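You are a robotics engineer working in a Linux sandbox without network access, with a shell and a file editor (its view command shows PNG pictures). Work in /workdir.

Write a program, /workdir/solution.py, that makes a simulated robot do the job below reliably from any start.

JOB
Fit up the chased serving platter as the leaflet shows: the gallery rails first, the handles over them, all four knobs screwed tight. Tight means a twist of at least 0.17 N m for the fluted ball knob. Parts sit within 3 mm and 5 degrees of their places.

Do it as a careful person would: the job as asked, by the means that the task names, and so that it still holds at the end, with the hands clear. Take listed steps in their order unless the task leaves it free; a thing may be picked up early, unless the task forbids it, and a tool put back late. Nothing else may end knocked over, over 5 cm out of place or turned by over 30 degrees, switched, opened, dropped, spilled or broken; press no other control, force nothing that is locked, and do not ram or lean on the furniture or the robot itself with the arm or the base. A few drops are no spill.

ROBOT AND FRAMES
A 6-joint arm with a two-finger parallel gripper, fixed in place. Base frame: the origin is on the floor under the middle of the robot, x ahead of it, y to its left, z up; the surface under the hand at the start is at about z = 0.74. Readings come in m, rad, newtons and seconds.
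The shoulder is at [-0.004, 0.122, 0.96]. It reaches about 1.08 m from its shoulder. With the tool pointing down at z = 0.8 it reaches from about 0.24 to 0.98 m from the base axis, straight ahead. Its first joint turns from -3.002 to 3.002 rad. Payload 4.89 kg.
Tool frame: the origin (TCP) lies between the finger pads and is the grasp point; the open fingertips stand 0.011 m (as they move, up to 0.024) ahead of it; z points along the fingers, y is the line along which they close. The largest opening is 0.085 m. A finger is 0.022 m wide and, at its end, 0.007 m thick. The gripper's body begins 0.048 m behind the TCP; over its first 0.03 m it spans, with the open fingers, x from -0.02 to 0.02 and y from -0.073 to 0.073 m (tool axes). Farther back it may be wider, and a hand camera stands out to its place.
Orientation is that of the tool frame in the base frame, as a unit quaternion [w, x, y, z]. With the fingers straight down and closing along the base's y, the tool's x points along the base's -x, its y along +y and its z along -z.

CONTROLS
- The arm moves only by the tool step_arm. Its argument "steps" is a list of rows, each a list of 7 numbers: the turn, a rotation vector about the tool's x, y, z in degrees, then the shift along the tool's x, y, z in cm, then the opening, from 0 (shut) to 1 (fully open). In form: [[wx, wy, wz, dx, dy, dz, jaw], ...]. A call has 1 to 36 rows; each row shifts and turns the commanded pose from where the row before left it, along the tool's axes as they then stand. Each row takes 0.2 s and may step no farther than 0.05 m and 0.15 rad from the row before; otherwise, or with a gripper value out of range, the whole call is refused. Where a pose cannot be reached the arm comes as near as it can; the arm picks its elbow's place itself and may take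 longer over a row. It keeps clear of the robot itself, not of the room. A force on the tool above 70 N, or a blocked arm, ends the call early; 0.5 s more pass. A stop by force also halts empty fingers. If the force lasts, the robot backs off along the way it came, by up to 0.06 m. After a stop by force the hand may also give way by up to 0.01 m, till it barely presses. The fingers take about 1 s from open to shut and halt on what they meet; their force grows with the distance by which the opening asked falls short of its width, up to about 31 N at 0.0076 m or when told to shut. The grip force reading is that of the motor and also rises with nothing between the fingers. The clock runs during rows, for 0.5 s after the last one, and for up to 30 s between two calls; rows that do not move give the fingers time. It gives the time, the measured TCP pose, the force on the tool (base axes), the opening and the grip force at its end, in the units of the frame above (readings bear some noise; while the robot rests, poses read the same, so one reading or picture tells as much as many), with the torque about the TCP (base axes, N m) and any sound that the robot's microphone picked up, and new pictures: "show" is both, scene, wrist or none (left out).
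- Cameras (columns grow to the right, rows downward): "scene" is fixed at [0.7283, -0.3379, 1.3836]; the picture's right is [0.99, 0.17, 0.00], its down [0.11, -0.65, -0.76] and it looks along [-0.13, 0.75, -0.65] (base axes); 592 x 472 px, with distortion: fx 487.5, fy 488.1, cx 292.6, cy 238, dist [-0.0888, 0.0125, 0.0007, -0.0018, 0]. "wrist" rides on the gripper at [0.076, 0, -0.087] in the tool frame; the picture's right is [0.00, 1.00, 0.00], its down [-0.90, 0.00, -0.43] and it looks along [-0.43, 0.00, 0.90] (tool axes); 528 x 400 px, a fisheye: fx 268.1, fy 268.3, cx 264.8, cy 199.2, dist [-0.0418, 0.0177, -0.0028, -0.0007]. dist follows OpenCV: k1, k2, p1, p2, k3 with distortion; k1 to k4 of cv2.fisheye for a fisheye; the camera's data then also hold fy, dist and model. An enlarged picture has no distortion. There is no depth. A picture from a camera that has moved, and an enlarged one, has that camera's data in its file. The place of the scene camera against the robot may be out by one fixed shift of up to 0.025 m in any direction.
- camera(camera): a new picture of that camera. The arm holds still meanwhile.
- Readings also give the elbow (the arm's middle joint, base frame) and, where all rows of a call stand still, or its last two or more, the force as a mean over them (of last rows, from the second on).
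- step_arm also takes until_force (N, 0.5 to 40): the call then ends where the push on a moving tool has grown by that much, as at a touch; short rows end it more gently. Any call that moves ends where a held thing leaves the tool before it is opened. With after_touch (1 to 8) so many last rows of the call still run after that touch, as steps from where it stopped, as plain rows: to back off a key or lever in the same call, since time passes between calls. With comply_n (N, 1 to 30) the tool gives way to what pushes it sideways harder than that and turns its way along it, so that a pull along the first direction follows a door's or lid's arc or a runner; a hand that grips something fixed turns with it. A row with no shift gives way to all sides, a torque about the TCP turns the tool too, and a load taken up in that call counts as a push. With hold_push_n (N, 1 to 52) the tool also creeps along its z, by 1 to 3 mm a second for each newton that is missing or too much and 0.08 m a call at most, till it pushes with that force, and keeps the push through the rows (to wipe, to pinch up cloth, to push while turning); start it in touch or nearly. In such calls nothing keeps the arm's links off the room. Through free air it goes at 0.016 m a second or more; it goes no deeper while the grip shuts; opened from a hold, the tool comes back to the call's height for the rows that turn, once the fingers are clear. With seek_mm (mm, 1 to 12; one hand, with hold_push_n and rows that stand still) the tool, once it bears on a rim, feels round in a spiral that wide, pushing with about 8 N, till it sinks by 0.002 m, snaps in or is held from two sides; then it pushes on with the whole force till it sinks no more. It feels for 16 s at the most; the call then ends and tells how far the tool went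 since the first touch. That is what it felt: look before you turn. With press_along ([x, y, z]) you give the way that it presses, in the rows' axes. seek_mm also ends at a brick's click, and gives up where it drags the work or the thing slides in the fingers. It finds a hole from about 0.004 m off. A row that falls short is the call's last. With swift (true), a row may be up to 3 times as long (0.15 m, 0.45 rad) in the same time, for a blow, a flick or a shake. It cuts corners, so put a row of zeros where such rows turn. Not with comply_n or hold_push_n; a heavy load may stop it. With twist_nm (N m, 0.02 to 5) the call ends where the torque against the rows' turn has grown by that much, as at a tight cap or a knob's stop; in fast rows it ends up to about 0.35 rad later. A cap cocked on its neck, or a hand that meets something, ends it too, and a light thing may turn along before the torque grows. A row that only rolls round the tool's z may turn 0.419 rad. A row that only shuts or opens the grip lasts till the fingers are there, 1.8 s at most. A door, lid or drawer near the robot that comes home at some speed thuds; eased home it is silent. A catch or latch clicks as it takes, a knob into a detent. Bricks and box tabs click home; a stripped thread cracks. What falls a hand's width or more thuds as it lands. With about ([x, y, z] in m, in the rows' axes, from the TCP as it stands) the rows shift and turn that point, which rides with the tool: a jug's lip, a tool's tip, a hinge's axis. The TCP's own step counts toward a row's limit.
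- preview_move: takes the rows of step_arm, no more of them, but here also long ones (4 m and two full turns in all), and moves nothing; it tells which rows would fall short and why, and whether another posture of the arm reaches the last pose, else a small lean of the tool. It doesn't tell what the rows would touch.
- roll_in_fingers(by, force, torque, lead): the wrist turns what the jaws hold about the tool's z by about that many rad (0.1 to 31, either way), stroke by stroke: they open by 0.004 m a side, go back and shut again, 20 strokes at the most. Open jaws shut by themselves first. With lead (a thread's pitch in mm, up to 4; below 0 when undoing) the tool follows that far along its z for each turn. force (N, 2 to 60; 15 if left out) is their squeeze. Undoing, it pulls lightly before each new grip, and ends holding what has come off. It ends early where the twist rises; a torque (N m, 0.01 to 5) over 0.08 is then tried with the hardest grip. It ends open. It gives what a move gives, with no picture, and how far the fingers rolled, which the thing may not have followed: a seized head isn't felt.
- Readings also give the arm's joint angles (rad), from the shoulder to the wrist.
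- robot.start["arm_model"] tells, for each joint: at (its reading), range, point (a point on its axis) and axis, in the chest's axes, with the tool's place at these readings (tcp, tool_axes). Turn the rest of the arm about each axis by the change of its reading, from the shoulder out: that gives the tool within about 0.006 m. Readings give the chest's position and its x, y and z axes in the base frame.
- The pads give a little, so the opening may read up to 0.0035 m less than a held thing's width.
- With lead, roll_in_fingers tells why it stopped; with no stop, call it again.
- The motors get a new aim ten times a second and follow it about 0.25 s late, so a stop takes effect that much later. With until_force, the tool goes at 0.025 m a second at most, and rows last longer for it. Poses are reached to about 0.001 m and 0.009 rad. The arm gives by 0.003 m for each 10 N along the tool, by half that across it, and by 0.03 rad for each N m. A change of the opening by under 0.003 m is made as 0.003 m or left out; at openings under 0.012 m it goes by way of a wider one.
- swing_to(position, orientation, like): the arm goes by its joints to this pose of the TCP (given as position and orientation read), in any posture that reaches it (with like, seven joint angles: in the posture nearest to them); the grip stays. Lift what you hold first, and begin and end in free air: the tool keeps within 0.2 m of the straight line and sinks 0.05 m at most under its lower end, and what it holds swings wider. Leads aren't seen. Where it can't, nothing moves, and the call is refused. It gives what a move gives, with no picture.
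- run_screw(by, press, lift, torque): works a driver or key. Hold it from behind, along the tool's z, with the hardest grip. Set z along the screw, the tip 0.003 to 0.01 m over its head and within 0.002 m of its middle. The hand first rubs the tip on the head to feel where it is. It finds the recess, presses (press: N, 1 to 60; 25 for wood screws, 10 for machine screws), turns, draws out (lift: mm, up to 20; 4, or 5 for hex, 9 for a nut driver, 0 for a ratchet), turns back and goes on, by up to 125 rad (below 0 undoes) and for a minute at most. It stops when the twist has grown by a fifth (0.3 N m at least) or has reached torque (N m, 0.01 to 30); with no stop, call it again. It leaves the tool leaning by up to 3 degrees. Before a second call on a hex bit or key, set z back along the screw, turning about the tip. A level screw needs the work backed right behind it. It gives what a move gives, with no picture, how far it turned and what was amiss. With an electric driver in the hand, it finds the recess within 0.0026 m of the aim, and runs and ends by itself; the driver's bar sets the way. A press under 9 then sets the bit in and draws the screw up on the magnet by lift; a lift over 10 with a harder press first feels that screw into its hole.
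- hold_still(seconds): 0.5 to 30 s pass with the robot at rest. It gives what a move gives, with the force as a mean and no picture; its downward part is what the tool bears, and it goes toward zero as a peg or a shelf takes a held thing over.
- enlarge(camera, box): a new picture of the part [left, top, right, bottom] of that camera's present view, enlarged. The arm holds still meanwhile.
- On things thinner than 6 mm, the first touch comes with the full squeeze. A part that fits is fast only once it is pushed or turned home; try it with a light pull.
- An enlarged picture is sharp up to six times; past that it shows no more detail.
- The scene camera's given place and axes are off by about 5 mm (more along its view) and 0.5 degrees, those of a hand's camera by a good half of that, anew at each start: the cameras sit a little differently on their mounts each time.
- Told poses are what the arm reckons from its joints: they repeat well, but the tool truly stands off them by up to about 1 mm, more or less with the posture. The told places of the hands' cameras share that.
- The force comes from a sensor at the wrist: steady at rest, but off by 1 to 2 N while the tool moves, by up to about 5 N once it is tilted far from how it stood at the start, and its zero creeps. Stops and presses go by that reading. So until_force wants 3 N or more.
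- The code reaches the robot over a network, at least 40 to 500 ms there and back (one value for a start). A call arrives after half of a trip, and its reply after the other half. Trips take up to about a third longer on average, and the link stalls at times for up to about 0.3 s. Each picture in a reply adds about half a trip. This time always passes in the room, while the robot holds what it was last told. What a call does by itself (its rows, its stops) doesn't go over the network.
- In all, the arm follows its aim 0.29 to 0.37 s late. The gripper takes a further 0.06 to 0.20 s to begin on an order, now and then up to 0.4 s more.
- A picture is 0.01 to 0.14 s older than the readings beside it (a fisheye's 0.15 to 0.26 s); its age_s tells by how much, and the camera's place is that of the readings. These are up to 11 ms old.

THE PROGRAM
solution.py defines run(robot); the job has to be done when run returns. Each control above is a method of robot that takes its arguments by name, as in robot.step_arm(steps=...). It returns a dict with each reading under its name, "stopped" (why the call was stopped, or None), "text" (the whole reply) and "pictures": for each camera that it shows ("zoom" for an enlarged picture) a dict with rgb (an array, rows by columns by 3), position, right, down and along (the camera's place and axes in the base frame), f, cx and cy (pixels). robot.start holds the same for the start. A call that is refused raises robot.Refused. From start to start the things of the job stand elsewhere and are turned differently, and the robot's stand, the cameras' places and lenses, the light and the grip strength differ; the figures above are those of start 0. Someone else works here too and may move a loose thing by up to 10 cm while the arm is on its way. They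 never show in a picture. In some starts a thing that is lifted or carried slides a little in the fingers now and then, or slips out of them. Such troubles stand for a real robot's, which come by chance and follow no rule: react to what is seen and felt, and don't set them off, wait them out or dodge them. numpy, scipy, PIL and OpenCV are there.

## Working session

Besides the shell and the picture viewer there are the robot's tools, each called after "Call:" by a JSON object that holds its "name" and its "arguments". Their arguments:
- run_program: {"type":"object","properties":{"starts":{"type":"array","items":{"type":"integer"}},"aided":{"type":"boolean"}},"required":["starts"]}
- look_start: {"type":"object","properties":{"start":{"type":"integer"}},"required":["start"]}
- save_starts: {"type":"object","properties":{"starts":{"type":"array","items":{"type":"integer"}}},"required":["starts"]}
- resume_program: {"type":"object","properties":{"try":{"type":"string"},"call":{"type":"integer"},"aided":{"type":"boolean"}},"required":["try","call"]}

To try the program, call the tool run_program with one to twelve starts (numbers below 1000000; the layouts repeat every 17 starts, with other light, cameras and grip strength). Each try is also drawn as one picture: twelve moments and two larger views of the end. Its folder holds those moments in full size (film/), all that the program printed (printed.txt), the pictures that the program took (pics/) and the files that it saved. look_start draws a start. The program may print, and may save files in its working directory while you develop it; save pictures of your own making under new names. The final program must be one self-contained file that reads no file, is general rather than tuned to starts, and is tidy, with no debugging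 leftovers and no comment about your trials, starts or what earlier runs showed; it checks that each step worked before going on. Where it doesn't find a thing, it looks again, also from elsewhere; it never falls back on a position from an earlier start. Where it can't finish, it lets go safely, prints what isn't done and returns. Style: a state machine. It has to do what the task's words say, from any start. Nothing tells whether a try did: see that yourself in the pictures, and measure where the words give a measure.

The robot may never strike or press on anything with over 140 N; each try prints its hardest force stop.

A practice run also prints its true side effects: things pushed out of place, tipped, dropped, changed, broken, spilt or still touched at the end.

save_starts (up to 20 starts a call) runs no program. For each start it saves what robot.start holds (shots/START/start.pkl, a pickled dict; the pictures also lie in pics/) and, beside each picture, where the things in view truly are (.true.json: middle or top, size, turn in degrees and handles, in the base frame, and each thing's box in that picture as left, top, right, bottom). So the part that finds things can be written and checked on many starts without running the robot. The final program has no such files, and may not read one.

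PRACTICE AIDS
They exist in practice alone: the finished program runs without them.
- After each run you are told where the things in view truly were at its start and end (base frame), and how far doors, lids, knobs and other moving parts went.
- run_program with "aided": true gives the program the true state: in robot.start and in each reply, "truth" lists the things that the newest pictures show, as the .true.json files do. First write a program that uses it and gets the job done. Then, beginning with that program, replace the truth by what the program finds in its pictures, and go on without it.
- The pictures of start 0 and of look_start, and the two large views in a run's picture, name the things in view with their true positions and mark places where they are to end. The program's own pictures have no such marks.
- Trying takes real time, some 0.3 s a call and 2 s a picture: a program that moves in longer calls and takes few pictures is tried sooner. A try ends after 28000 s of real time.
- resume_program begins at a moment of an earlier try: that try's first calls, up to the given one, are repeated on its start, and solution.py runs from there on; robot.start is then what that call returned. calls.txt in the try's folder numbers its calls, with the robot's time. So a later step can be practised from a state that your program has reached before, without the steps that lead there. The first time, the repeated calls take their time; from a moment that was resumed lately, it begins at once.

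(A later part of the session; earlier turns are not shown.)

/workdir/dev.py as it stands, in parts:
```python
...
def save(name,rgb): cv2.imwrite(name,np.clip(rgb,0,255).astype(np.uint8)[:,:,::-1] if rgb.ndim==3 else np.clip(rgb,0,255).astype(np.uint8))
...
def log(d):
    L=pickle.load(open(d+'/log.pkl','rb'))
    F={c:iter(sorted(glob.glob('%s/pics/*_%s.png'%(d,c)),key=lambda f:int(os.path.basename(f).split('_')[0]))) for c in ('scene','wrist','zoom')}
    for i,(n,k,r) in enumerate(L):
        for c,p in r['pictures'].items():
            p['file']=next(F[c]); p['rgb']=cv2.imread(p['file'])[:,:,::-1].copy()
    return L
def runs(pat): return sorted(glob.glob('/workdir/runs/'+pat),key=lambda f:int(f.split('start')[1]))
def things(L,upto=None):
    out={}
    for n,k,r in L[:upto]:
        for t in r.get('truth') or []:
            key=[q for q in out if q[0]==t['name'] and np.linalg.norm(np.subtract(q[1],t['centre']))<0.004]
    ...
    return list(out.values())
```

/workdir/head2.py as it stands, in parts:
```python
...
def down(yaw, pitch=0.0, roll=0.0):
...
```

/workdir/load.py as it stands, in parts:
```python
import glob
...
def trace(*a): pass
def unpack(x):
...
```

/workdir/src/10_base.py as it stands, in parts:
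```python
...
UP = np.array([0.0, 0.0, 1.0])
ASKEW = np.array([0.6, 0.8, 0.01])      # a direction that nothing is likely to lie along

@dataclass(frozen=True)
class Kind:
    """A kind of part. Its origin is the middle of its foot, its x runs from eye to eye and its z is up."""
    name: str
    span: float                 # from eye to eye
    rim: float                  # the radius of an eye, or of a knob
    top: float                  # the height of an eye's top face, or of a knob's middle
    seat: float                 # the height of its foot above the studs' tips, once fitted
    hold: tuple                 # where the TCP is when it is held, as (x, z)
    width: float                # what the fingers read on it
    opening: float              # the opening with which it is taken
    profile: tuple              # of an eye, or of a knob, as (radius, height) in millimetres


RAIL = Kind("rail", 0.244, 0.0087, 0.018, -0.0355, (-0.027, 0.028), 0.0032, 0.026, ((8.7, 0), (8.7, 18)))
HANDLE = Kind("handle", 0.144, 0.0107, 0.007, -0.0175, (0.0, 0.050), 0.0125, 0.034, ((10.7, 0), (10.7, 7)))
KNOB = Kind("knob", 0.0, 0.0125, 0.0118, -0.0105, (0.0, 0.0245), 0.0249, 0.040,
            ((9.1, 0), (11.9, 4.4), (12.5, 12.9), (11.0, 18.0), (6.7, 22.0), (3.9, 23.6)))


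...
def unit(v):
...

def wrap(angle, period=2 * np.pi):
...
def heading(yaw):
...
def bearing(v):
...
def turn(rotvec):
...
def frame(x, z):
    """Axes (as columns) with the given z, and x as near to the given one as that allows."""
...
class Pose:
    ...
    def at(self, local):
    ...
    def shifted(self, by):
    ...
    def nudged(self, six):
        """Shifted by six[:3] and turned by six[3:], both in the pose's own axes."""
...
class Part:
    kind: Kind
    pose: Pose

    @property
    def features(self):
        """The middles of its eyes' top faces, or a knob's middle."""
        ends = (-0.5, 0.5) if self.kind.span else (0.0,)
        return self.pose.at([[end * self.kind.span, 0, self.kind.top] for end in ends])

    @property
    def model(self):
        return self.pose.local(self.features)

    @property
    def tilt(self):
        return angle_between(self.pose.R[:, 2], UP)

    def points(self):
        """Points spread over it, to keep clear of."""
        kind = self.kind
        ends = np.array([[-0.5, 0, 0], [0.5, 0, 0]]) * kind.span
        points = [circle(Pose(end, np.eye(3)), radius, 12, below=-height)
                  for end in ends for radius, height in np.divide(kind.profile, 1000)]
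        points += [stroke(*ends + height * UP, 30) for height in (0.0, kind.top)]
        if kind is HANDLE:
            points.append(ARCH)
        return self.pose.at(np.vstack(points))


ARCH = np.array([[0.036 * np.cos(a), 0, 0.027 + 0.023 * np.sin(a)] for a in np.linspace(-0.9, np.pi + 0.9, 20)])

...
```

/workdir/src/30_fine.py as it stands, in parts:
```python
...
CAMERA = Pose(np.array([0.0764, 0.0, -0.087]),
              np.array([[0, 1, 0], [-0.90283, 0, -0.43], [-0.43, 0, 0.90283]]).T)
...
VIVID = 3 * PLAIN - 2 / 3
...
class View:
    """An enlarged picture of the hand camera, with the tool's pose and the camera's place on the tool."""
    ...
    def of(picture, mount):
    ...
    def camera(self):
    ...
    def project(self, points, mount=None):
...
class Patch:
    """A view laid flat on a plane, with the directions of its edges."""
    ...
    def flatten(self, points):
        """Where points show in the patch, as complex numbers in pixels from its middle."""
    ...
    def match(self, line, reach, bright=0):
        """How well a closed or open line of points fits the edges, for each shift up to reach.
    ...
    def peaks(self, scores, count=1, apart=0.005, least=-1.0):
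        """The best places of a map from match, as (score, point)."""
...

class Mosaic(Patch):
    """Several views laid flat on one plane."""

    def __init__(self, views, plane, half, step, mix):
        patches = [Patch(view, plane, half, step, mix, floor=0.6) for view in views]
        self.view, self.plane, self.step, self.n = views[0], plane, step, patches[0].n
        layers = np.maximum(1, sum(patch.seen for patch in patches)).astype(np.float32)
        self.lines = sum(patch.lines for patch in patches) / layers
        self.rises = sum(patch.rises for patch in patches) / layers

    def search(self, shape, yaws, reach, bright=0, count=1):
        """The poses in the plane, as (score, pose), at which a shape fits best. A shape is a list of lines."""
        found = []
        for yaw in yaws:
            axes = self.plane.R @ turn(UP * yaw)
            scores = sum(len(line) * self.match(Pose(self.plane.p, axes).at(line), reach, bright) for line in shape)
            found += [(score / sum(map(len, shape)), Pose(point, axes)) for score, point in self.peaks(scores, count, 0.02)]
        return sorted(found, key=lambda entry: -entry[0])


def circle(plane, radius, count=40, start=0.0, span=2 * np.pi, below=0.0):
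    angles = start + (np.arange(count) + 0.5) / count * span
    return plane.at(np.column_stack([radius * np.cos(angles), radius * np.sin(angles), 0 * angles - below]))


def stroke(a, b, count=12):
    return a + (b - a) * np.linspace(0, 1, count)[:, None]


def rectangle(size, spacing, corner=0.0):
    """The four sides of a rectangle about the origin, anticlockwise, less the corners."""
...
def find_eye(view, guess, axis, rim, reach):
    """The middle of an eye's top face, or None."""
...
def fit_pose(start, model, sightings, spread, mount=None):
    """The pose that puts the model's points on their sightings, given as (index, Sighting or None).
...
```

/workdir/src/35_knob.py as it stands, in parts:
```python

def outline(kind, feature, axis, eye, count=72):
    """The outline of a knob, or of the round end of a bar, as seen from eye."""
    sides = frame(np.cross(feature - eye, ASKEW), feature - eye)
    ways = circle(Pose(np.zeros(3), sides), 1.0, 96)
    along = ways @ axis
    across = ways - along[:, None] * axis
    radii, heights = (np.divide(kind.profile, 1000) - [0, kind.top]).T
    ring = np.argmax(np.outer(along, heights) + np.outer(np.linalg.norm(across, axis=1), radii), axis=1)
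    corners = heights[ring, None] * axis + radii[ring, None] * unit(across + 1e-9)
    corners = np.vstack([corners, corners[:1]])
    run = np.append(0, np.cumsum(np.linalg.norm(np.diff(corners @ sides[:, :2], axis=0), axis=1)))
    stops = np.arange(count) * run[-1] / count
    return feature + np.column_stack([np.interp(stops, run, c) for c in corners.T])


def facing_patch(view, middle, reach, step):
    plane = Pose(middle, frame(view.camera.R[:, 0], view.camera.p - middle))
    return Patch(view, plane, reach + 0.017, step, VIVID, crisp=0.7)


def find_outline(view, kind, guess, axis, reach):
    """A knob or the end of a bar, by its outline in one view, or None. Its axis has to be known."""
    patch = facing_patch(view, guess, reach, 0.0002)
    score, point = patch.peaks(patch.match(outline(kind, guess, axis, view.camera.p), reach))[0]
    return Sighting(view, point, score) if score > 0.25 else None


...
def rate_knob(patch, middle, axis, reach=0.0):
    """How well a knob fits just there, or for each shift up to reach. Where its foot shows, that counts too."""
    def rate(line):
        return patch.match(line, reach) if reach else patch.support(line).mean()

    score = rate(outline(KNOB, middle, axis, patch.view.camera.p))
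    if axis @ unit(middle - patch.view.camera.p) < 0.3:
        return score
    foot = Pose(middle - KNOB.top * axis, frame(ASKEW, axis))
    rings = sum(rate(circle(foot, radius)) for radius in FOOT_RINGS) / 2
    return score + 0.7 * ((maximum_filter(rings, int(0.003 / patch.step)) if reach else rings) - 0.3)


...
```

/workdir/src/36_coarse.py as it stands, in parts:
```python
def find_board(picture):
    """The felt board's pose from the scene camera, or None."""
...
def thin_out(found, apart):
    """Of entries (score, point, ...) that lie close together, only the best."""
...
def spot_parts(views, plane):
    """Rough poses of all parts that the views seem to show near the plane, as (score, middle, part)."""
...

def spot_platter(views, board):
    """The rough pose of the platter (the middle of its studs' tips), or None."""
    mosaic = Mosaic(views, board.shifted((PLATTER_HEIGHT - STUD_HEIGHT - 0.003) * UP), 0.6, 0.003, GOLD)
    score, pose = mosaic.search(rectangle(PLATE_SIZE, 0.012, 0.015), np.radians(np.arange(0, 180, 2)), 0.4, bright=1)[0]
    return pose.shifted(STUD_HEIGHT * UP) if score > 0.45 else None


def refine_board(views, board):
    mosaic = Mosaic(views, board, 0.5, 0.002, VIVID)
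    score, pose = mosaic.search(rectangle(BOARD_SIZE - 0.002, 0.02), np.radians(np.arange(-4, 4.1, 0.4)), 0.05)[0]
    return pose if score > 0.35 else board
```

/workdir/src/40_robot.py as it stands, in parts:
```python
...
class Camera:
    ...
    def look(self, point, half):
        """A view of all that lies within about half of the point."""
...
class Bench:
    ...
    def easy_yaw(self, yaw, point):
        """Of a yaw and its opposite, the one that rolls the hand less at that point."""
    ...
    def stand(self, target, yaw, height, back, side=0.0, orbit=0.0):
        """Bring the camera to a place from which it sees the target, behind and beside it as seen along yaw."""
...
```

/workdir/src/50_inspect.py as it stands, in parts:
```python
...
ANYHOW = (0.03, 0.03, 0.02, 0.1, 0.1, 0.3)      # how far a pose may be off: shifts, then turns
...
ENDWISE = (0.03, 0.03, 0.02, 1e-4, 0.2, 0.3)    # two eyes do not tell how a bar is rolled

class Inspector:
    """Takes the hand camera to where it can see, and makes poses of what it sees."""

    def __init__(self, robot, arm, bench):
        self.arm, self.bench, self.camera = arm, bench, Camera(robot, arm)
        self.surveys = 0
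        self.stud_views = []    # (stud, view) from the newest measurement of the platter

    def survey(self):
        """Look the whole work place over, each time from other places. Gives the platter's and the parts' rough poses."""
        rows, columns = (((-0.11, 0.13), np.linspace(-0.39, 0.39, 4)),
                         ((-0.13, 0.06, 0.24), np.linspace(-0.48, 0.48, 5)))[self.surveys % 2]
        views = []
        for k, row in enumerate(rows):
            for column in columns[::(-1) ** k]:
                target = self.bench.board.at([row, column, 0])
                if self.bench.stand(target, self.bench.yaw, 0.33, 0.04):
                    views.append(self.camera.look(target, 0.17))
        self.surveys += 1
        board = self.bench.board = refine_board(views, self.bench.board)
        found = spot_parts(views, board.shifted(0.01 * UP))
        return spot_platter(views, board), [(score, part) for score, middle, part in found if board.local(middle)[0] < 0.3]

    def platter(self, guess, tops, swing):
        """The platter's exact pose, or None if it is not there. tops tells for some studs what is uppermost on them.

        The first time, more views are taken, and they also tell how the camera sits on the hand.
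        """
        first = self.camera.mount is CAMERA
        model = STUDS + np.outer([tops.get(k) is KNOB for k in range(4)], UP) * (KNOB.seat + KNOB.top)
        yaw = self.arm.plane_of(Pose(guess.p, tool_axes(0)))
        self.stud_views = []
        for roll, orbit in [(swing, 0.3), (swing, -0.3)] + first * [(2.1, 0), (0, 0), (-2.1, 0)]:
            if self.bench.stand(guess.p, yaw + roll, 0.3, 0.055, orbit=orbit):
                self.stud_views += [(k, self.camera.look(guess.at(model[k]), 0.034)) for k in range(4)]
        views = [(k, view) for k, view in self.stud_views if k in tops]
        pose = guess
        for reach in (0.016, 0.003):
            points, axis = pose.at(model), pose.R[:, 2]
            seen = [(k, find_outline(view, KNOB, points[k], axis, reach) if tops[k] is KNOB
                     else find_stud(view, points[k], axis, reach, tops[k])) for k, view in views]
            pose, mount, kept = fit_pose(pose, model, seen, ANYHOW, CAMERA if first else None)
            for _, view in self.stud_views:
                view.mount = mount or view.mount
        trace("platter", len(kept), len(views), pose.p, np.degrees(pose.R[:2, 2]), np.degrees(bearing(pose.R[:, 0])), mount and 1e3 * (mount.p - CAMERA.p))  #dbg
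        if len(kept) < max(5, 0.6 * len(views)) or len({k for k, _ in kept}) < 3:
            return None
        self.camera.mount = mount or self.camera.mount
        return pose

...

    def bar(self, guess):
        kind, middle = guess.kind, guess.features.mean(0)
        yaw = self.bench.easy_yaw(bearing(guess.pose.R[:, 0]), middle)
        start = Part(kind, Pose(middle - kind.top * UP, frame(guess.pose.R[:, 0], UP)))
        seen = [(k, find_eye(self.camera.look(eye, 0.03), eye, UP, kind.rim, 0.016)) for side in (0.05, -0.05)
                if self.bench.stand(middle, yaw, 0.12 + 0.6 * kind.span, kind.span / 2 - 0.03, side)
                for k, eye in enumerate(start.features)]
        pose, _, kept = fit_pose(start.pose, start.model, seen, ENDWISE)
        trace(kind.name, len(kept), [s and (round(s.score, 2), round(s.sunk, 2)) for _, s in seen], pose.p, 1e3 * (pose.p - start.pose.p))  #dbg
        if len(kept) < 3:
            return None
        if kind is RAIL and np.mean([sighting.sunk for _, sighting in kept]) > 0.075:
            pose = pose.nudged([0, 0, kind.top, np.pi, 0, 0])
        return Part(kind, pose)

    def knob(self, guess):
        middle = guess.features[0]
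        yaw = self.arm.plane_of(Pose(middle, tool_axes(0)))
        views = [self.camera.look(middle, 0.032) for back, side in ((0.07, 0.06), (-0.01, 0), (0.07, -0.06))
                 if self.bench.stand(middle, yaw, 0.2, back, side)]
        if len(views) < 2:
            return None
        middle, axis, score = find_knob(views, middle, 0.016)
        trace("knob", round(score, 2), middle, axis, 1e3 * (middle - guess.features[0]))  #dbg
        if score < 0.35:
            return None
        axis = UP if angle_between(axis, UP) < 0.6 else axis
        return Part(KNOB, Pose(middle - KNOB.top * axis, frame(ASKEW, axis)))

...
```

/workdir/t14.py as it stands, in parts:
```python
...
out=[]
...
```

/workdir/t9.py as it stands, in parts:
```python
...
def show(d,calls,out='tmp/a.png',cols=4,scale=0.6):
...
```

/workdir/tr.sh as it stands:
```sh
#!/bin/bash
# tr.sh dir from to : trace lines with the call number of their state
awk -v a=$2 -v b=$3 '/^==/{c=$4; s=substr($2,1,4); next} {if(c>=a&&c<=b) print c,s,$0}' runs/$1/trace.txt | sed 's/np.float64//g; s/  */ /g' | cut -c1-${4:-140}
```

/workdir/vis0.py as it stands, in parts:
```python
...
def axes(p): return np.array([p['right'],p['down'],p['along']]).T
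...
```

View /workdir/tmp/a.png

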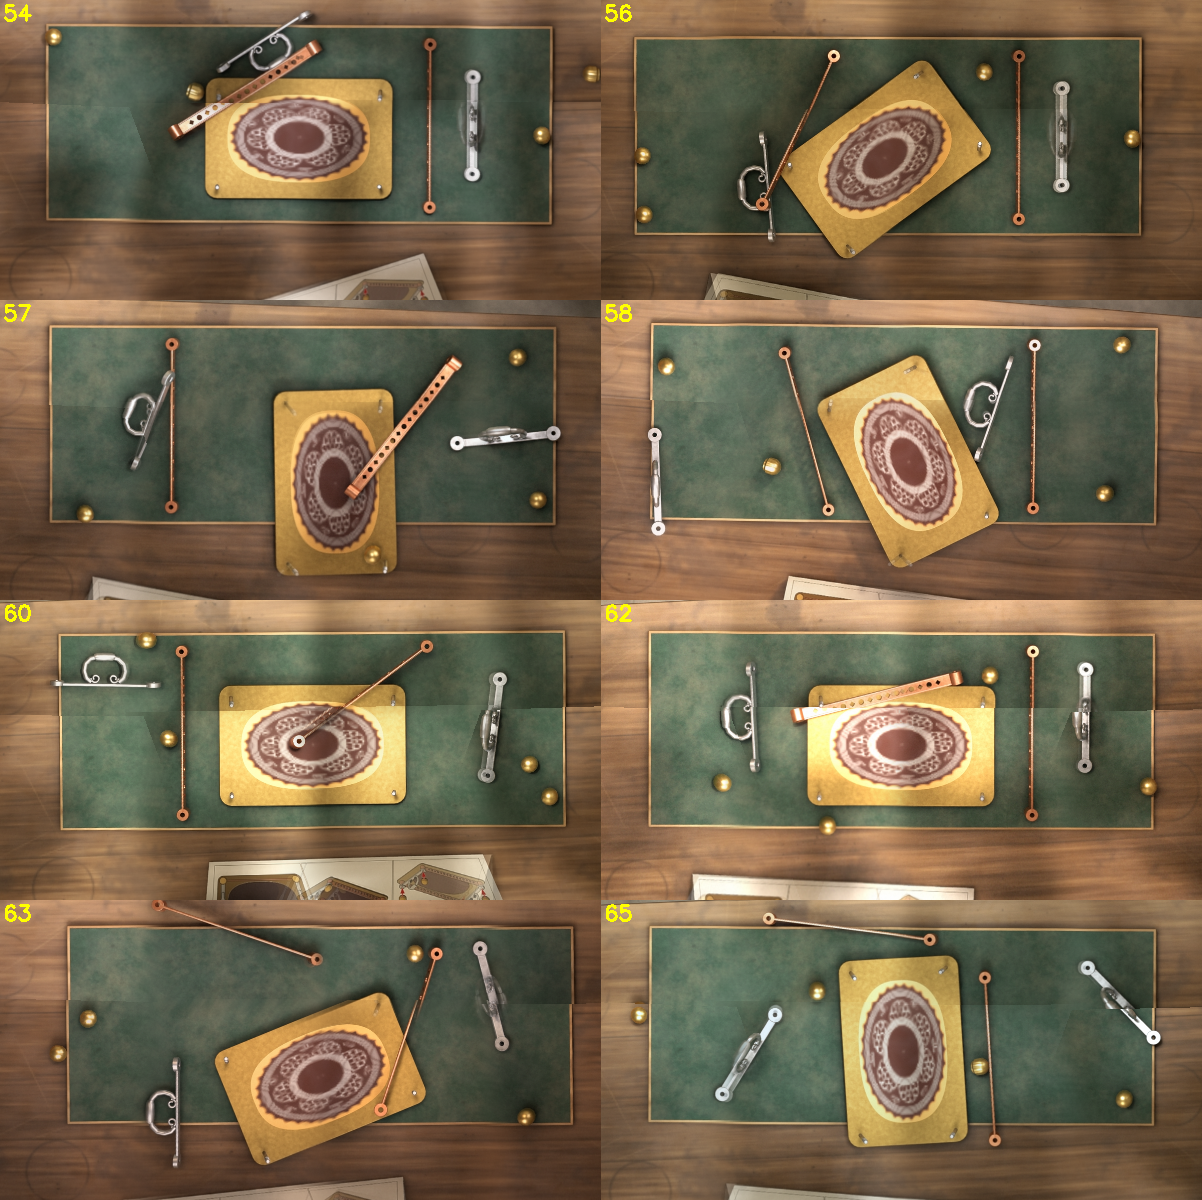

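```bash
cd /workdir && ./tr.sh 013_start63 0 999 >/dev/null; grep -v "name'" runs/013_start63/trace.txt | tail -9 | cut -c1-170; grep -B4 trouble runs/013_start54/trace.txt | cut -c1-150; python3 - <<'EOF'
from load import *
L=log('runs/013_start58')
V=[View.of(r['pictures']['zoom'],CAMERA) for n,k,r in L[147:155] if 'zoom' in r['pictures']]
c=np.array([0.469,0.456,0.759]); pl=Pose(c,frame(heading(np.radians(31)),UP)); out=[]
for j in (0,3):
    pa=[Patch(v,pl,0.09,0.00015) for v in V[j:j+3]]
    W=[p.seen*(3.0 if i==1 else 1) for i,p in enumerate(pa)]; W=[w**8 for w in W]
    im=np.clip(1.3*sum(w[...,None]*p.rgb for w,p in zip(W,pa))/(sum(W)+1e-9)[...,None],0,255).astype(np.uint8)[360:840].copy()
    for x in range(-8,9): cv2.line(im,(600+int(x*66.67),0),(600+int(x*66.67),479),(255,255,0) if x==0 else (0,120,255),1)
    for y in range(-3,4): cv2.line(im,(0,240+int(y*66.67)),(1200,240+int(y*66.67)),(255,255,0) if y==0 else (0,120,255),1)
    out.append(im)
save('tmp/a.png',np.vstack(out))
EOF
```

```text
chest axes: [[1.0, 0.0, 0.0], [0.0, 1.0, 0.0], [0.0, 0.0, 1.0]]
heard: thud
knob 0.63 [0.3808 0.4829 0.7623] [0.0993 0.0255 0.9947] [3.13 0.98 2.32]
glimpse (0.65, [1.42, 0.07], np.float64(0.3)) 0.04
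touched on the way down [ -0.86  -0.32 -17.68] [0.5, 0.4, 1.8]
no 4
survey 96
survey2 112
knob 0.51 [0.8647 0.2109 0.7542] [ 0.2803 -0.081   0.9565] [-0.29 -0.11  0.39]
handle 4 [(0.88, 0.02), (0.9, 0.0), (0.88, 0.02), (0.91, 0.0)] [0.5998 0.211  0.7507] [-0.01  0.65 -2.35]
glimpse (0.86, [0.62, 0.48], np.float64(0.5)) 0.0335
grip 0.0124 26.0 [0.4, 0.2, 0.2] [-0.06 -0.03 50.85] True 0
glimpse (0.87, [0.49, 0.58], np.float64(-0.4)) 0.0124
trouble stopped in row 6: the held thing left the tool; the commanded pose is now the measured one
```

View /workdir/tmp/a.png

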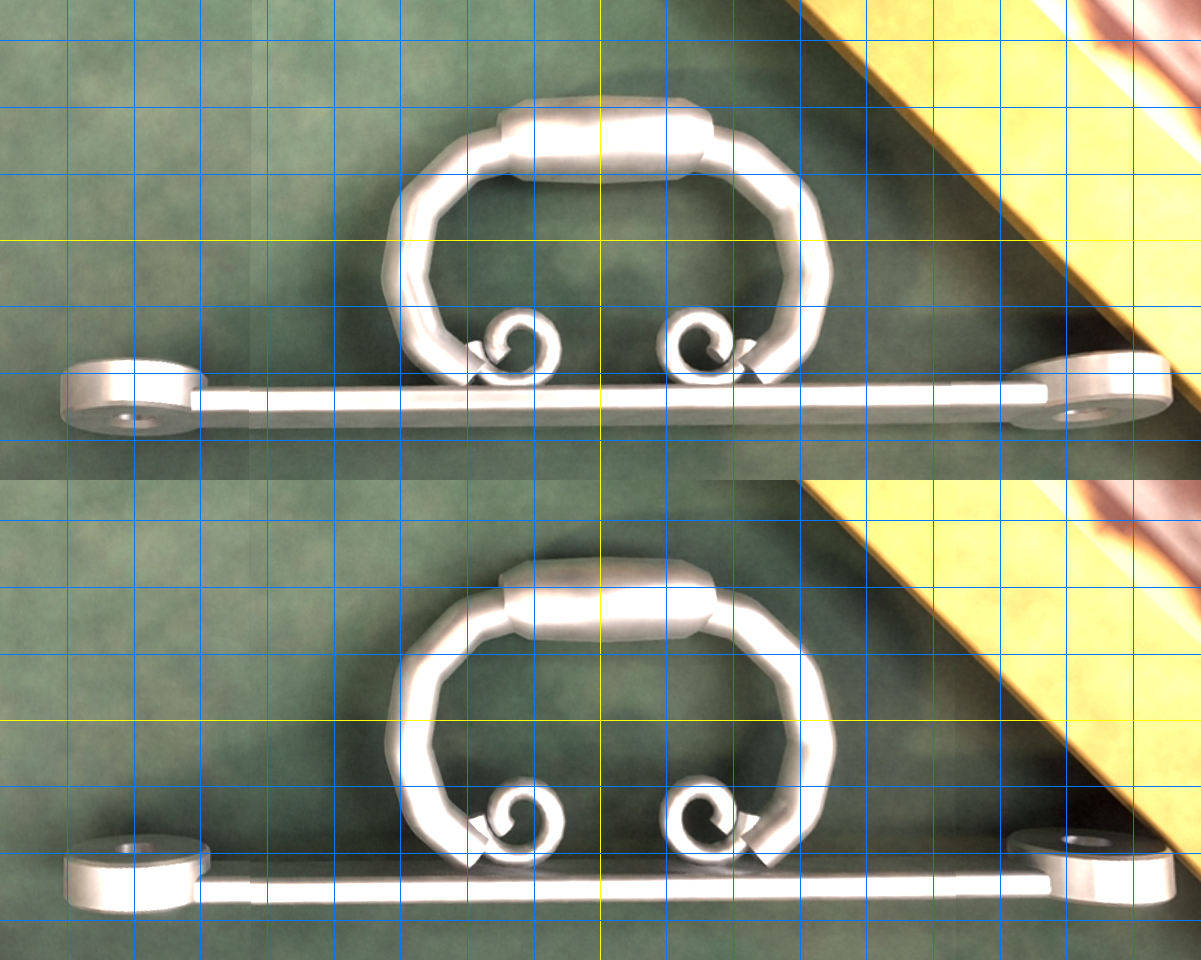

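```bash
cd /workdir && python3 - <<'EOF'
from load import *
out=[]
for d,a,c,yaw in (('54',146,[0.676,0.256,0.7675],165),('57',147,[0.498,0.384,0.7645],9),('62',148,[0.631,0.438,0.7675],-34)):
    L=log('runs/013_start'+d)
    V=[View.of(r['pictures']['zoom'],CAMERA) for n,k,r in L[a:a+8] if 'zoom' in r['pictures']]
    pl=Pose(np.array(c),frame(heading(np.radians(yaw)),UP))
    pa=[Patch(v,pl,0.14,0.00022) for v in V[:3]]
    W=[p.seen*(3.0 if i==1 else 1) for i,p in enumerate(pa)]; W=[w**8 for w in W]; n=pa[0].n
    im=np.clip(sum(w[...,None]*p.rgb for w,p in zip(W,pa))/(sum(W)+1e-9)[...,None],0,255).astype(np.uint8)[n-90:n+90].copy()
    for x in range(-13,14): cv2.line(im,(n+int(x*45.45),0),(n+int(x*45.45),179),(255,255,0) if x==0 else (0,120,255),1)
    out.append(im)
save('tmp/a.png',np.vstack(out))
L=log('runs/011_start62')
for i in range(50,70): print(i,L[i][0],L[i][2].get('ft_force'),L[i][2].get('width'),L[i][2].get('position'))
EOF
```

```text
50 enlarge None None None
51 enlarge None None None
52 step_arm [-0.5, 0.7, 0.3] 0.0851 [0.8047, 0.3083, 0.9395]
53 enlarge None None None
54 enlarge None None None
55 step_arm [0.0, 0.2, 0.7] 0.0264 [0.7941, 0.3725, 0.8694]
56 enlarge None None None
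57 step_arm [0.0, 0.5, 0.4] 0.0264 [0.7956, 0.3732, 0.8233]
58 step_arm [0.0, 0.4, 0.9] 0.0264 [0.7955, 0.3739, 0.7787]
59 step_arm [0.3, 0.2, 1.0] 0.0033 [0.7955, 0.374, 0.7789]
60 enlarge None None None
61 step_arm [-0.2, 0.6, -1.7] 0.0033 [0.7955, 0.3739, 0.7979]
62 step_arm [0.3, 0.6, -1.6] 0.0033 [0.6133, 0.5084, 0.874]
63 enlarge None None None
64 enlarge None None None
65 enlarge None None None
66 step_arm [0.0, 0.5, -1.6] 0.0033 [0.588, 0.4843, 0.8737]
67 step_arm [-0.4, 0.4, -1.3] 0.0033 [0.5878, 0.4845, 0.8334]
68 step_arm [-0.3, 0.6, -1.2] 0.0033 [0.5877, 0.4845, 0.8334]
69 step_arm [-0.2, 0.6, 1.1] 0.0033 [0.5887, 0.4848, 0.7938]
```

View /workdir/tmp/a.png

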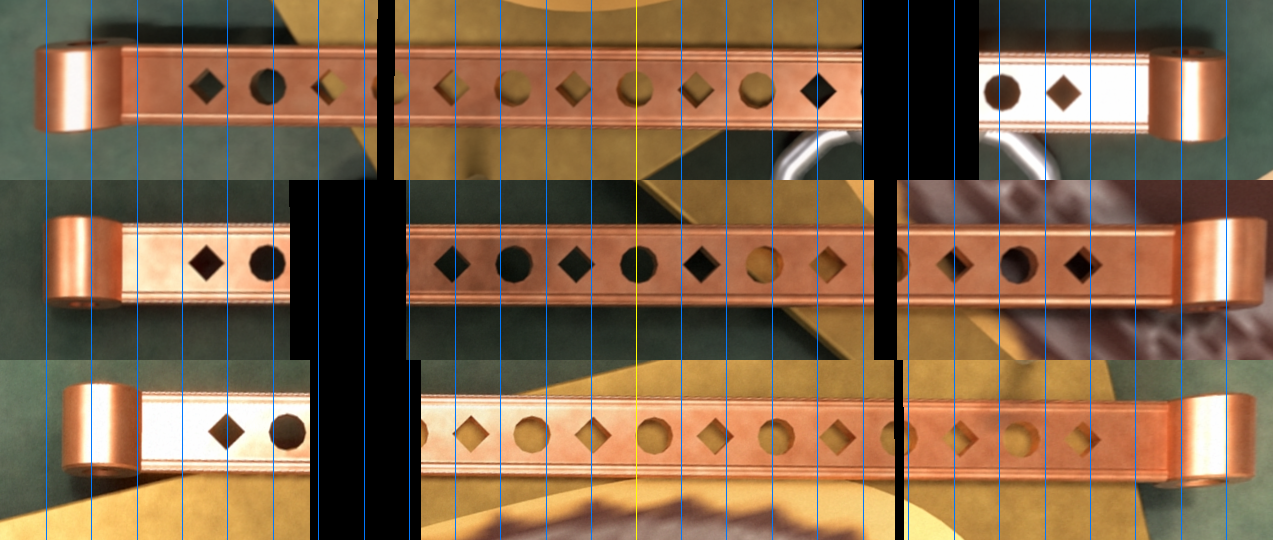

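```bash
cd /workdir && python3 - <<'EOF'
s=open('src/30_fine.py').read()
a=s.index("class Mosaic(Patch)"); b=s.index("def circle(")
s=s[:a]+'''class Mosaic(Patch):
    """Several views laid flat on one plane. With sharp, each spot is taken mainly from the view most straight above it."""

    def __init__(self, views, plane, half, step, mix, sharp=0):
        patches = [Patch(view, plane, half, step, mix, floor=0.6) for view in views]
        self.view, self.plane, self.step, self.n = views[0], plane, step, patches[0].n
        shares = np.array([patch.seen / np.linalg.norm(patch.points - patch.view.camera.p, axis=-1) ** sharp
                           for patch in patches])
        shares /= shares.sum(0) + 1e-9
        self.lines = sum(share * patch.lines for share, patch in zip(shares, patches))
        self.rises = sum(share * patch.rises for share, patch in zip(shares, patches))

    def search(self, shape, yaws, bright=False, count=1):
        """The poses in the plane, as (score, pose), at which a shape fits best. A shape is a list of lines."""
        def planes(image):
            return np.dstack([image.real, image.imag]).astype(np.float32)

        image, found = planes(self.rises if bright else self.lines), []
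        for yaw in yaws:
            lines = [line @ [1, 1j, 0] * np.exp(1j * yaw) / self.step for line in shape]
            spots, normals = np.hstack(lines), np.exp(1j * np.angle(1j * np.hstack([np.gradient(line) for line in lines])))
            r = int(np.abs(spots).max()) + 1
            stencil = np.zeros((2 * r + 1, 2 * r + 1), complex)
            np.add.at(stencil, tuple(np.round([spots.imag + r, spots.real + r]).astype(int)), normals ** (1 if bright else 2))
            scores = cv2.matchTemplate(image, planes(stencil), cv2.TM_CCORR) / len(spots)
            found += [(score, Pose(point, self.plane.R @ turn(UP * yaw))) for score, point in self.peaks(scores, count, 0.02)]
        return sorted(found, key=lambda entry: -entry[0])


'''+s[b:]
open('src/30_fine.py','w').write(s)
s=open('src/36_coarse.py').read()
s=s.replace("np.radians(np.arange(0, 180, 2)), 0.4, bright=1)","np.radians(np.arange(0, 180, 2)), bright=True)").replace("0.4)), 0.05)[0]","0.4)))[0]").replace("Mosaic(views, board, 0.5, 0.002, VIVID)","Mosaic(views, board, 0.46, 0.002, VIVID)")
s=s.replace('''def spot_platter(''','''def side_view(kind):
    """The lines that a bar shows when it lies on its side, as (x, z, 0) in its own axes."""
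    if kind is RAIL:
        holes = [circle(Pose(np.array([0.0135 * k, 0.009, 0]), np.eye(3)), 0.0033 if k % 2 else 0.004, 12) for k in range(-7, 8)]
        return holes + [line + [0, 0.009, 0] for line in rectangle(np.array([0.261, 0.018]), 0.005)]
    arches = [ARCH[:, [0, 2, 1]] + side * np.cross(unit(np.gradient(ARCH[:, [0, 2, 1]], axis=0)), UP) for side in (-0.0035, 0.0035)]
    straps = [stroke(np.array([-0.06, z, 0]), np.array([0.06, z, 0]), 15) for z in (0.0, 0.004)]
    return arches + straps


def spot_lying_bars(views, plane, kind):
    """Rough poses, as (score, middle, part), of the rails or the handles that seem to lie on their sides."""
    mosaic = Mosaic(views, plane, 0.62, 0.0015, VIVID, SHARP)
    yaws = np.radians(np.arange(0, 180, 1.5) if kind is RAIL else np.arange(0, 360, 4))
    found = [(score, pose.p, Part(kind, pose.nudged([0, 0, 0, -np.pi / 2, 0, 0])))
             for score, pose in mosaic.search(side_view(kind), yaws, count=3)]
    return thin_out(found, 0.03)[:3]


def spot_platter(''')
open('src/36_coarse.py','w').write(s)
s=open('src/10_base.py').read()
a=s.index("ARCH = np.array"); b=s.index("\n",a)
s=s[:a]+"ARCH = np.array([[0.030 * np.cos(a), 0, 0.022 + 0.021 * np.sin(a)] for a in np.linspace(-0.8, np.pi + 0.8, 40)])"+s[b:]
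open('src/10_base.py','w').write(s)
EOF
cat > t19.py <<'EOF'
from load import *
import re,sys,time
SHARP=int(sys.argv[1])
for d in runs('013_*')+['runs/011_start61']:
    L=log(d); T=open(d+'/trace.txt').read()
    if '013' in d: a=int(re.search(r'survey (\d+)',T)[1]); b=int(re.search(r'survey2 (\d+)',T)[1]); R=[(a,b),(b,b+31)]
    else: R=[(154,172),(110,142)]
    tr=things(L[R[0][0]:R[0][1]]+L[R[1][0]:R[1][1]])
    for a,b in R[:int(sys.argv[2])]:
        V=[View.of(p,CAMERA) for n,k,r in L[a:b] for c,p in r['pictures'].items() if c=='zoom']
        board=refine_board(V,find_board(L[0][2]['pictures']['scene'])); out=''
        for kind in (RAIL,HANDLE):
            t=time.time(); F=spot_lying_bars(V,board.shifted(0.01*UP),kind)
            ly=[x for x in tr if kind.name in x['name'] and x['tilt']>60]
            out+=' | %s%d '%(kind.name[0],len(ly))
            for sc,p,part in F:
                m=part.pose.at([0,0,0.009 if kind is RAIL else 0.025])
                e=min([np.linalg.norm((m-x['centre'])[:2]) for x in ly]+[1]); out+='%.2f%s '%(sc,'(%.0f)'%(e*1e3) if e<0.03 else '')
        print(d[-2:],out,'%.1fs'%(time.time()-t))
EOF
(OMP_NUM_THREADS=1 python3 t19.py 0 1 > tmp/o0 & OMP_NUM_THREADS=1 python3 t19.py 30 1 > tmp/o1; wait); cat tmp/o0; echo; cat tmp/o1
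```

```text
Traceback (most recent call last):
Traceback (most recent call last):
  File "/workdir/t19.py", line 13, in <module>
    t=time.time(); F=spot_lying_bars(V,board.shifted(0.01*UP),kind)
                     ~~~~~~~~~~~~~~~^^^^^^^^^^^^^^^^^^^^^^^^^^^^^^^
  File "<string>", line 604, in spot_lying_bars
NameError: name 'SHARP' is not defined
  File "/workdir/t19.py", line 13, in <module>
    t=time.time(); F=spot_lying_bars(V,board.shifted(0.01*UP),kind)
                     ~~~~~~~~~~~~~~~^^^^^^^^^^^^^^^^^^^^^^^^^^^^^^^
  File "<string>", line 604, in spot_lying_bars
NameError: name 'SHARP' is not defined
```

```bash
cd /workdir && sed -i 's/^SHARP=int(sys.argv\[1\])/import load; load.SHARP=int(sys.argv[1])/' t19.py && (OMP_NUM_THREADS=1 python3 t19.py 0 1 > tmp/o0 & OMP_NUM_THREADS=1 python3 t19.py 30 1 > tmp/o1; wait); cat tmp/o0; echo; cat tmp/o1
```

```text
54  | r1 0.35(2) 0.29 0.27  | h1 0.73(1) 0.62(6) 0.34  4.8s
56  | r0 0.28 0.23 0.21  | h1 0.62(7) 0.44(1) 0.33  4.7s
57  | r1 0.41(2) 0.37 0.26  | h1 0.57(1) 0.43(4) 0.29  5.0s
58  | r0 0.22 0.22 0.21  | h1 0.68(1) 0.49(7) 0.36  4.9s
60  | r0 0.23 0.20 0.20  | h1 0.66(6) 0.47(11) 0.35  5.2s
62  | r1 0.35(5) 0.28 0.28  | h1 0.67(4) 0.46(5) 0.28  4.9s
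63  | r0 0.20 0.20 0.20  | h1 0.61(2) 0.42(7) 0.34  5.1s
65  | r0 0.22 0.21 0.21  | h0 0.44 0.42 0.41  5.0s
61  | r1 0.59(1) 0.49 0.25  | h0 0.30 0.30 0.29  5.3s

54  | r1 0.47(2) 0.38 0.36  | h1 0.76(1) 0.64(7) 0.34  4.8s
56  | r0 0.23 0.21 0.21  | h1 0.66(5) 0.51(2) 0.32  4.7s
57  | r1 0.73(2) 0.42 0.36  | h1 0.65(5) 0.53(3) 0.33  5.0s
58  | r0 0.21 0.20 0.20  | h1 0.67(3) 0.48(7) 0.36  5.2s
60  | r0 0.21 0.21 0.21  | h1 0.68(5) 0.51(10) 0.39  5.5s
62  | r1 0.39(5) 0.32 0.27  | h1 0.68(4) 0.51(4) 0.31  5.3s
63  | r0 0.21 0.21 0.21  | h1 0.72(3) 0.51(5) 0.37  5.2s
65  | r0 0.23 0.21 0.21  | h0 0.49 0.48 0.46  5.1s
61  | r1 0.76(1) 0.41 0.37  | h0 0.31 0.30 0.29  5.4s
```

```bash
cd /workdir && python3 - <<'EOF'
s=open('src/10_base.py').read()
s=s.replace("    profile: tuple              # of an eye, or of a knob, as (radius, height) in millimetres","    profile: tuple              # of an eye or a knob, as (radius, height above top) in millimetres")
s=s.replace("((8.7, 0), (8.7, 18))","((8.7, -18), (8.7, 0))").replace("((10.7, 0), (10.7, 7))","((10.7, -7), (10.7, 0))")
s=s.replace("((9.1, 0), (11.9, 4.4), (12.5, 12.9), (11.0, 18.0), (6.7, 22.0), (3.9, 23.6)))\n","""((9.1, -11.8), (11.9, -7.4), (12.5, 1.1), (11.0, 6.2), (6.7, 10.2), (3.9, 11.8)))

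# a handle's arch, and the thick piece at its crown
ARCH = np.array([[0.030 * np.cos(a), 0, 0.022 + 0.021 * np.sin(a)] for a in np.linspace(-0.8, np.pi + 0.8, 40)])
CROWN = np.array([0, 0, 0.043])
CROWN_PROFILE = ((4.8, -16), (6.25, -12), (6.25, 12), (4.8, 16))
""")
a=s.rindex("ARCH = np.array"); b=s.index("@dataclass\nclass Seat")
s=s[:a]+s[b:]
s=s.replace("points = [circle(Pose(end, np.eye(3)), radius, 12, below=-height)","points = [circle(Pose(end, np.eye(3)), radius, 12, below=-kind.top - height)")
s=s.replace('''    def points(self):''','''    @property
    def lying(self):
        """Whether a bar is on its side."""
        return self.kind is not KNOB and 0.8 < self.tilt < 2.3

    def turned(self, up):
        """The part turned about its own length, so that its top points along up."""
        axes = frame(self.pose.R[:, 0] + 1e-6 * ASKEW, up + 1e-6 * ASKEW[::-1])
        return Part(self.kind, Pose(self.pose.p + self.kind.top / 2 * (self.pose.R - axes)[:, 2], axes))

    def points(self):''')
open('src/10_base.py','w').write(s)

s=open('src/35_knob.py').read()
s=s.replace('''def outline(kind, feature, axis, eye, count=72):
    """The outline of a knob, or of the round end of a bar, as seen from eye."""''','''def outline(profile, feature, axis, eye, count=72):
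    """The outline, as seen from eye, of a round thing: a knob, the end of a bar or a handle's crown."""''')
s=s.replace("(np.divide(kind.profile, 1000) - [0, kind.top]).T","np.divide(profile, 1000).T")
s=s.replace('''def find_outline(view, kind, guess, axis, reach):
    """A knob or the end of a bar, by its outline in one view, or None. Its axis has to be known."""''','''def find_outline(view, profile, guess, axis, reach):
    """A round thing whose axis is known, by its outline in one view, or None."""''')
s=s.replace("outline(kind, guess","outline(profile, guess").replace("outline(KNOB,","outline(KNOB.profile,").replace("reach + 0.017","reach + 0.02")
open('src/35_knob.py','w').write(s)

s=open('src/36_coarse.py').read()
s=s.replace("outline(KNOB,","outline(KNOB.profile,")
a=s.index("def side_view"); b=s.index("def spot_platter")
s=s[:a]+'''def side_view(kind):
    """The lines that a bar shows when it lies on its side, as (x, z, 0) in its own axes."""
    if kind is RAIL:
        holes = [circle(Pose(np.array([0.0135 * k, 0, 0]), np.eye(3)), 0.0033 if k % 2 else 0.004, 12) for k in range(-7, 8)]
        return [line + [0, RAIL.top / 2, 0] for line in holes + rectangle(np.array([0.261, RAIL.top]), 0.005)]
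    arch = ARCH[:, [0, 2, 1]]
    return ([arch + side * np.cross(unit(np.gradient(arch, axis=0)), UP) for side in (-0.0035, 0.0035)]
            + [stroke(np.array([-0.06, z, 0]), np.array([0.06, z, 0]), 15) for z in (0.0, 0.004)])


def spot_lying_bars(views, plane):
    """Rough poses, as (score, middle, part), of rails and handles that seem to lie on their sides."""
    mosaic, found = Mosaic(views, plane, 0.66, 0.0015, VIVID, sharp=30), []
    for kind, yaws, allowance in ((RAIL, np.arange(0, 180, 1.5), 0.17), (HANDLE, np.arange(0, 360, 4), -0.05)):
        found += thin_out([(score + allowance, pose.p, Part(kind, pose.nudged([0, 0, 0, -np.pi / 2, 0, 0])))
                           for score, pose in mosaic.search(side_view(kind), np.radians(yaws), count=3)], 0.07)[:2]
    return [entry for entry in found if entry[0] > 0.42]


'''+s[b:]
open('src/36_coarse.py','w').write(s)

s=open('src/50_inspect.py').read()
s=s.replace("find_outline(view, KNOB,","find_outline(view, KNOB.profile,")
s=s.replace("found = spot_parts(views, board.shifted(0.01 * UP))","plane = board.shifted(0.01 * UP)\n        found = spot_parts(views, plane) + spot_lying_bars(views, plane)")
a=s.index("    def bar(self"); b=s.index("    def knob(self")
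s=s[:a]+'''    def bar(self, guess):
        """A rail or a handle. One that was last known to lean may have stood up, or fallen on that side."""
        kind, standing, lying = guess.kind, guess.turned(UP), guess.turned(guess.pose.R[:, 2] * [1, 1, 0])
        leans, middle = guess.tilt > 0.15, standing.features.mean(0)
        marks = [*standing.features] + [lying.pose.at(CROWN)] * (leans and kind is HANDLE)
        yaw = self.bench.easy_yaw(bearing(guess.pose.R[:, 0]), middle)
        views = [(k, self.camera.look(mark, 0.032)) for side in (0.05, -0.05)
                 if self.bench.stand(middle, yaw, 0.12 + 0.6 * kind.span, kind.span / 2 - 0.03, side)
                 for k, mark in enumerate(marks)]
        return fit_standing_bar(standing, views) or (fit_lying_bar(lying, views) if leans else None)

'''+s[b:]
s=s.replace('''class Inspector:''','''def fit_standing_bar(guess, views):
    """A bar by its eyes, or None. A rail that shows its countersinks is upside down."""
    kind = guess.kind
    seen = [(k, find_eye(view, guess.features[k], UP, kind.rim, 0.016)) for k, view in views if k < 2]
    pose, _, kept = fit_pose(guess.pose, guess.model, seen, ENDWISE)
    trace(kind.name, len(kept), [s and (round(s.score, 2), round(s.sunk, 2)) for _, s in seen], pose.p, 1e3 * (pose.p - guess.pose.p))  #dbg
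    if len(kept) < 3:
        return None
    if kind is RAIL and np.mean([sighting.sunk for _, sighting in kept]) > 0.075:
        pose = pose.nudged([0, 0, kind.top, np.pi, 0, 0])
    return Part(kind, pose)


def fit_lying_bar(guess, views):
    """A bar by the outlines of its ends, and of its crown if it is a handle. None if they do not show."""
    kind, pose, model = guess.kind, guess.pose, np.vstack([guess.model, CROWN])
    for reach in (0.014, 0.004):
        solids = [(kind.profile, pose.R[:, 2])] * 2 + [(CROWN_PROFILE, pose.R[:, 0])]
        seen = [(k, find_outline(view, solids[k][0], pose.at(model[k]), solids[k][1], reach)) for k, view in views]
        pose, _, kept = fit_pose(pose, model, seen, ENDWISE if kind is RAIL else ANYHOW)
    trace("lying", kind.name, len(kept), [s and round(s.score, 2) for _, s in seen], pose.p, pose.R[:, 2], 1e3 * (pose.p - guess.pose.p))  #dbg
    return Part(kind, pose) if len(kept) >= max(3, len(views) - 1) else None


class Inspector:''')
open('src/50_inspect.py','w').write(s)
EOF
cat > t20.py <<'EOF'
from load import *
import load,re,ast
load.trace=lambda *a: print('   ',*[np.round(x,4) if isinstance(x,np.ndarray) else x for x in a[:4]])
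for d in runs('013_*'):
    L=log(d); T=open(d+'/trace.txt').read()
    a=int(re.search(r'survey (\d+)',T)[1]); b=int(re.search(r'survey2 (\d+)',T)[1])
    mount=CAMERA.shifted(np.array([float(x) for x in re.search(r'platter.*\[(.*)\]',T)[1].split()])/1e3)
    V=[View.of(p,mount) for n,k,r in L[a:b] for c,p in r['pictures'].items() if c=='zoom']
    board=refine_board(V,find_board(L[0][2]['pictures']['scene'])); F=spot_lying_bars(V,board.shifted(0.01*UP))
    print(d[-2:],[(p.kind.name[0],round(s,2)) for s,_,p in F])
    for m in re.finditer(r"^(\d+) (\{.*\})",T,re.M):
        t=ast.literal_eval(m[2]); c=int(m[1])
        if 'knob' in t['name']: continue
        g=[p for s,_,p in F if p.kind.name in t['name']][0]; kind=g.kind
        W=[View.of(r['pictures']['zoom'],mount) for n,k,r in L[c:c+8] if 'zoom' in r['pictures']]
        views=[]
        for S in (W[:3],W[3:]):
            for k,pt in enumerate([*g.features]+[g.pose.at(CROWN)]*(kind is HANDLE)):
                views.append((k,min(S,key=lambda v:np.linalg.norm(v.project(pt)-np.array(v.rgb.shape[1::-1])/2))))
        s=fit_standing_bar(g.turned(UP),views); p=fit_lying_bar(g,views)
        if p: print('   ',s,'err',1e3*(p.pose.at([0,0,0.009 if kind is RAIL else 0.025])-t['centre']),'tilt %.0f'%np.degrees(p.tilt),t['tilt'],'yaw %.1f'%np.degrees(wrap(bearing(p.pose.R[:,0])-np.radians(t['yaw']),np.pi/2)))
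EOF
python3 t20.py | grep -v -E "^ +(rail|handle) 0"
```

```text
54 [('r', 0.63), ('r', 0.47), ('h', 0.7)]
    lying rail 4 [0.49, 0.7, 0.51, 0.72]
    None err [-0.2633  1.0903  0.0064] tilt 90 90 yaw 0.5
    lying handle 3 [0.29, None, 0.27, None, None, 0.33]
56 [('h', 0.6)]
    lying handle 6 [0.27, 0.27, 0.46, 0.42, 0.46, 0.5]
    None err [ 1.8529 -0.4151  0.1564] tilt 98 97 yaw 0.1
57 [('r', 0.9), ('r', 0.57), ('h', 0.61)]
    lying rail 4 [0.38, 0.71, 0.46, 0.69]
    None err [ 1.3345 -1.6824  1.3935] tilt 90 91 yaw 0.5
    lying handle 4 [0.32, 0.36, 0.4, None, 0.3, 0.46]
58 [('h', 0.69)]
    lying handle 6 [0.38, 0.38, 0.51, 0.48, 0.51, 0.49]
    None err [-0.3384  0.1598  0.3975] tilt 96 97 yaw -0.5
60 [('h', 0.6)]
    lying handle 5 [0.27, 0.44, 0.5, 0.43, 0.4, 0.5]
    None err [-1.8053  1.068   1.3637] tilt 90 96 yaw -4.4
62 [('r', 0.51), ('h', 0.64)]
    lying rail 4 [0.49, 0.68, 0.49, 0.7]
    None err [-0.3921 -1.1558  0.9086] tilt 90 90 yaw 0.6
    lying handle 5 [0.59, 0.55, 0.5, 0.53, 0.53, 0.48]
    None err [-0.7787  0.6165  1.9335] tilt 93 97 yaw 0.4
63 [('h', 0.66)]
    lying handle 3 [None, None, 0.46, 0.29, None, 0.47]
65 [('h', 0.45)]
```

```bash
cd /workdir && cat > t21.py <<'EOF'
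from load import *
import load,re,ast,sys
rows=[]
for d in runs('013_*'):
    L=log(d); T=open(d+'/trace.txt').read()
    a=int(re.search(r'survey (\d+)',T)[1]); b=int(re.search(r'survey2 (\d+)',T)[1])
    mount=CAMERA.shifted(np.array([float(x) for x in re.search(r'platter.*\[(.*)\]',T)[1].split()])/1e3)
    V=[View.of(p,mount) for n,k,r in L[a:b] for c,p in r['pictures'].items() if c=='zoom']
    board=refine_board(V,find_board(L[0][2]['pictures']['scene'])); F=spot_lying_bars(V,board.shifted(0.01*UP))
    for m in re.finditer(r"^(\d+) (\{.*\})",T,re.M):
        t=ast.literal_eval(m[2]); c=int(m[1])
        if 'handle' not in t['name']: continue
        g=[p for s,_,p in F if p.kind.name in t['name']][0]; kind=g.kind
        W=[View.of(r['pictures']['zoom'],mount) for n,k,r in L[c:c+8] if 'zoom' in r['pictures']]
        views=[]
        for S in (W[:3],W[3:]):
            for k,pt in enumerate([*g.features]+[g.pose.at(CROWN)]):
                views.append((k,min(S,key=lambda v:np.linalg.norm(v.project(pt)-np.array(v.rgb.shape[1::-1])/2))))
        rows.append((d[-2:],t,g.pose.p,g.pose.R,[(k,v.rgb,v.f,v.centre,v.tool.p,v.tool.R,v.mount.p) for k,v in views]))
pickle.dump(rows,open('tmp/lying.pkl','wb'))
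EOF
python3 t21.py; cat > t22.py <<'EOF'
from load import *
out=[]
for st,t,p,R,vs in pickle.load(open('tmp/lying.pkl','rb')):
    g=Part(HANDLE,Pose(p,R)); model=np.vstack([g.model,CROWN]); row=[]
    for k,rgb,f,c,tp,tR,mp in vs:
        v=View(rgb,f,c,Pose(tp,tR),Pose(mp,CAMERA.R)); pt=g.pose.at(model[k]); prof,ax=(HANDLE.profile,R[:,2]) if k<2 else (CROWN_PROFILE,R[:,0])
        P=facing_patch(v,pt,0.014,0.0002); sc,q=P.peaks(P.match(outline(prof,pt,ax,v.camera.p),0.014))[0]
        P=facing_patch(v,pt,0.002,0.00022); im=np.clip(P.rgb,0,255).astype(np.uint8).copy()
        for z in P.flatten(outline(prof,q,ax,v.camera.p)): cv2.circle(im,(int(P.n+z.real),int(P.n+z.imag)),1,(255,0,0),-1)
        cv2.putText(im,'%s %.2f'%(st,sc),(2,12),0,0.45,(255,255,0)); row.append(im[20:-20])
    out.append(np.hstack(row))
save('tmp/a.png',np.vstack(out))
EOF
python3 t22.py
```

```text
(no output)
```

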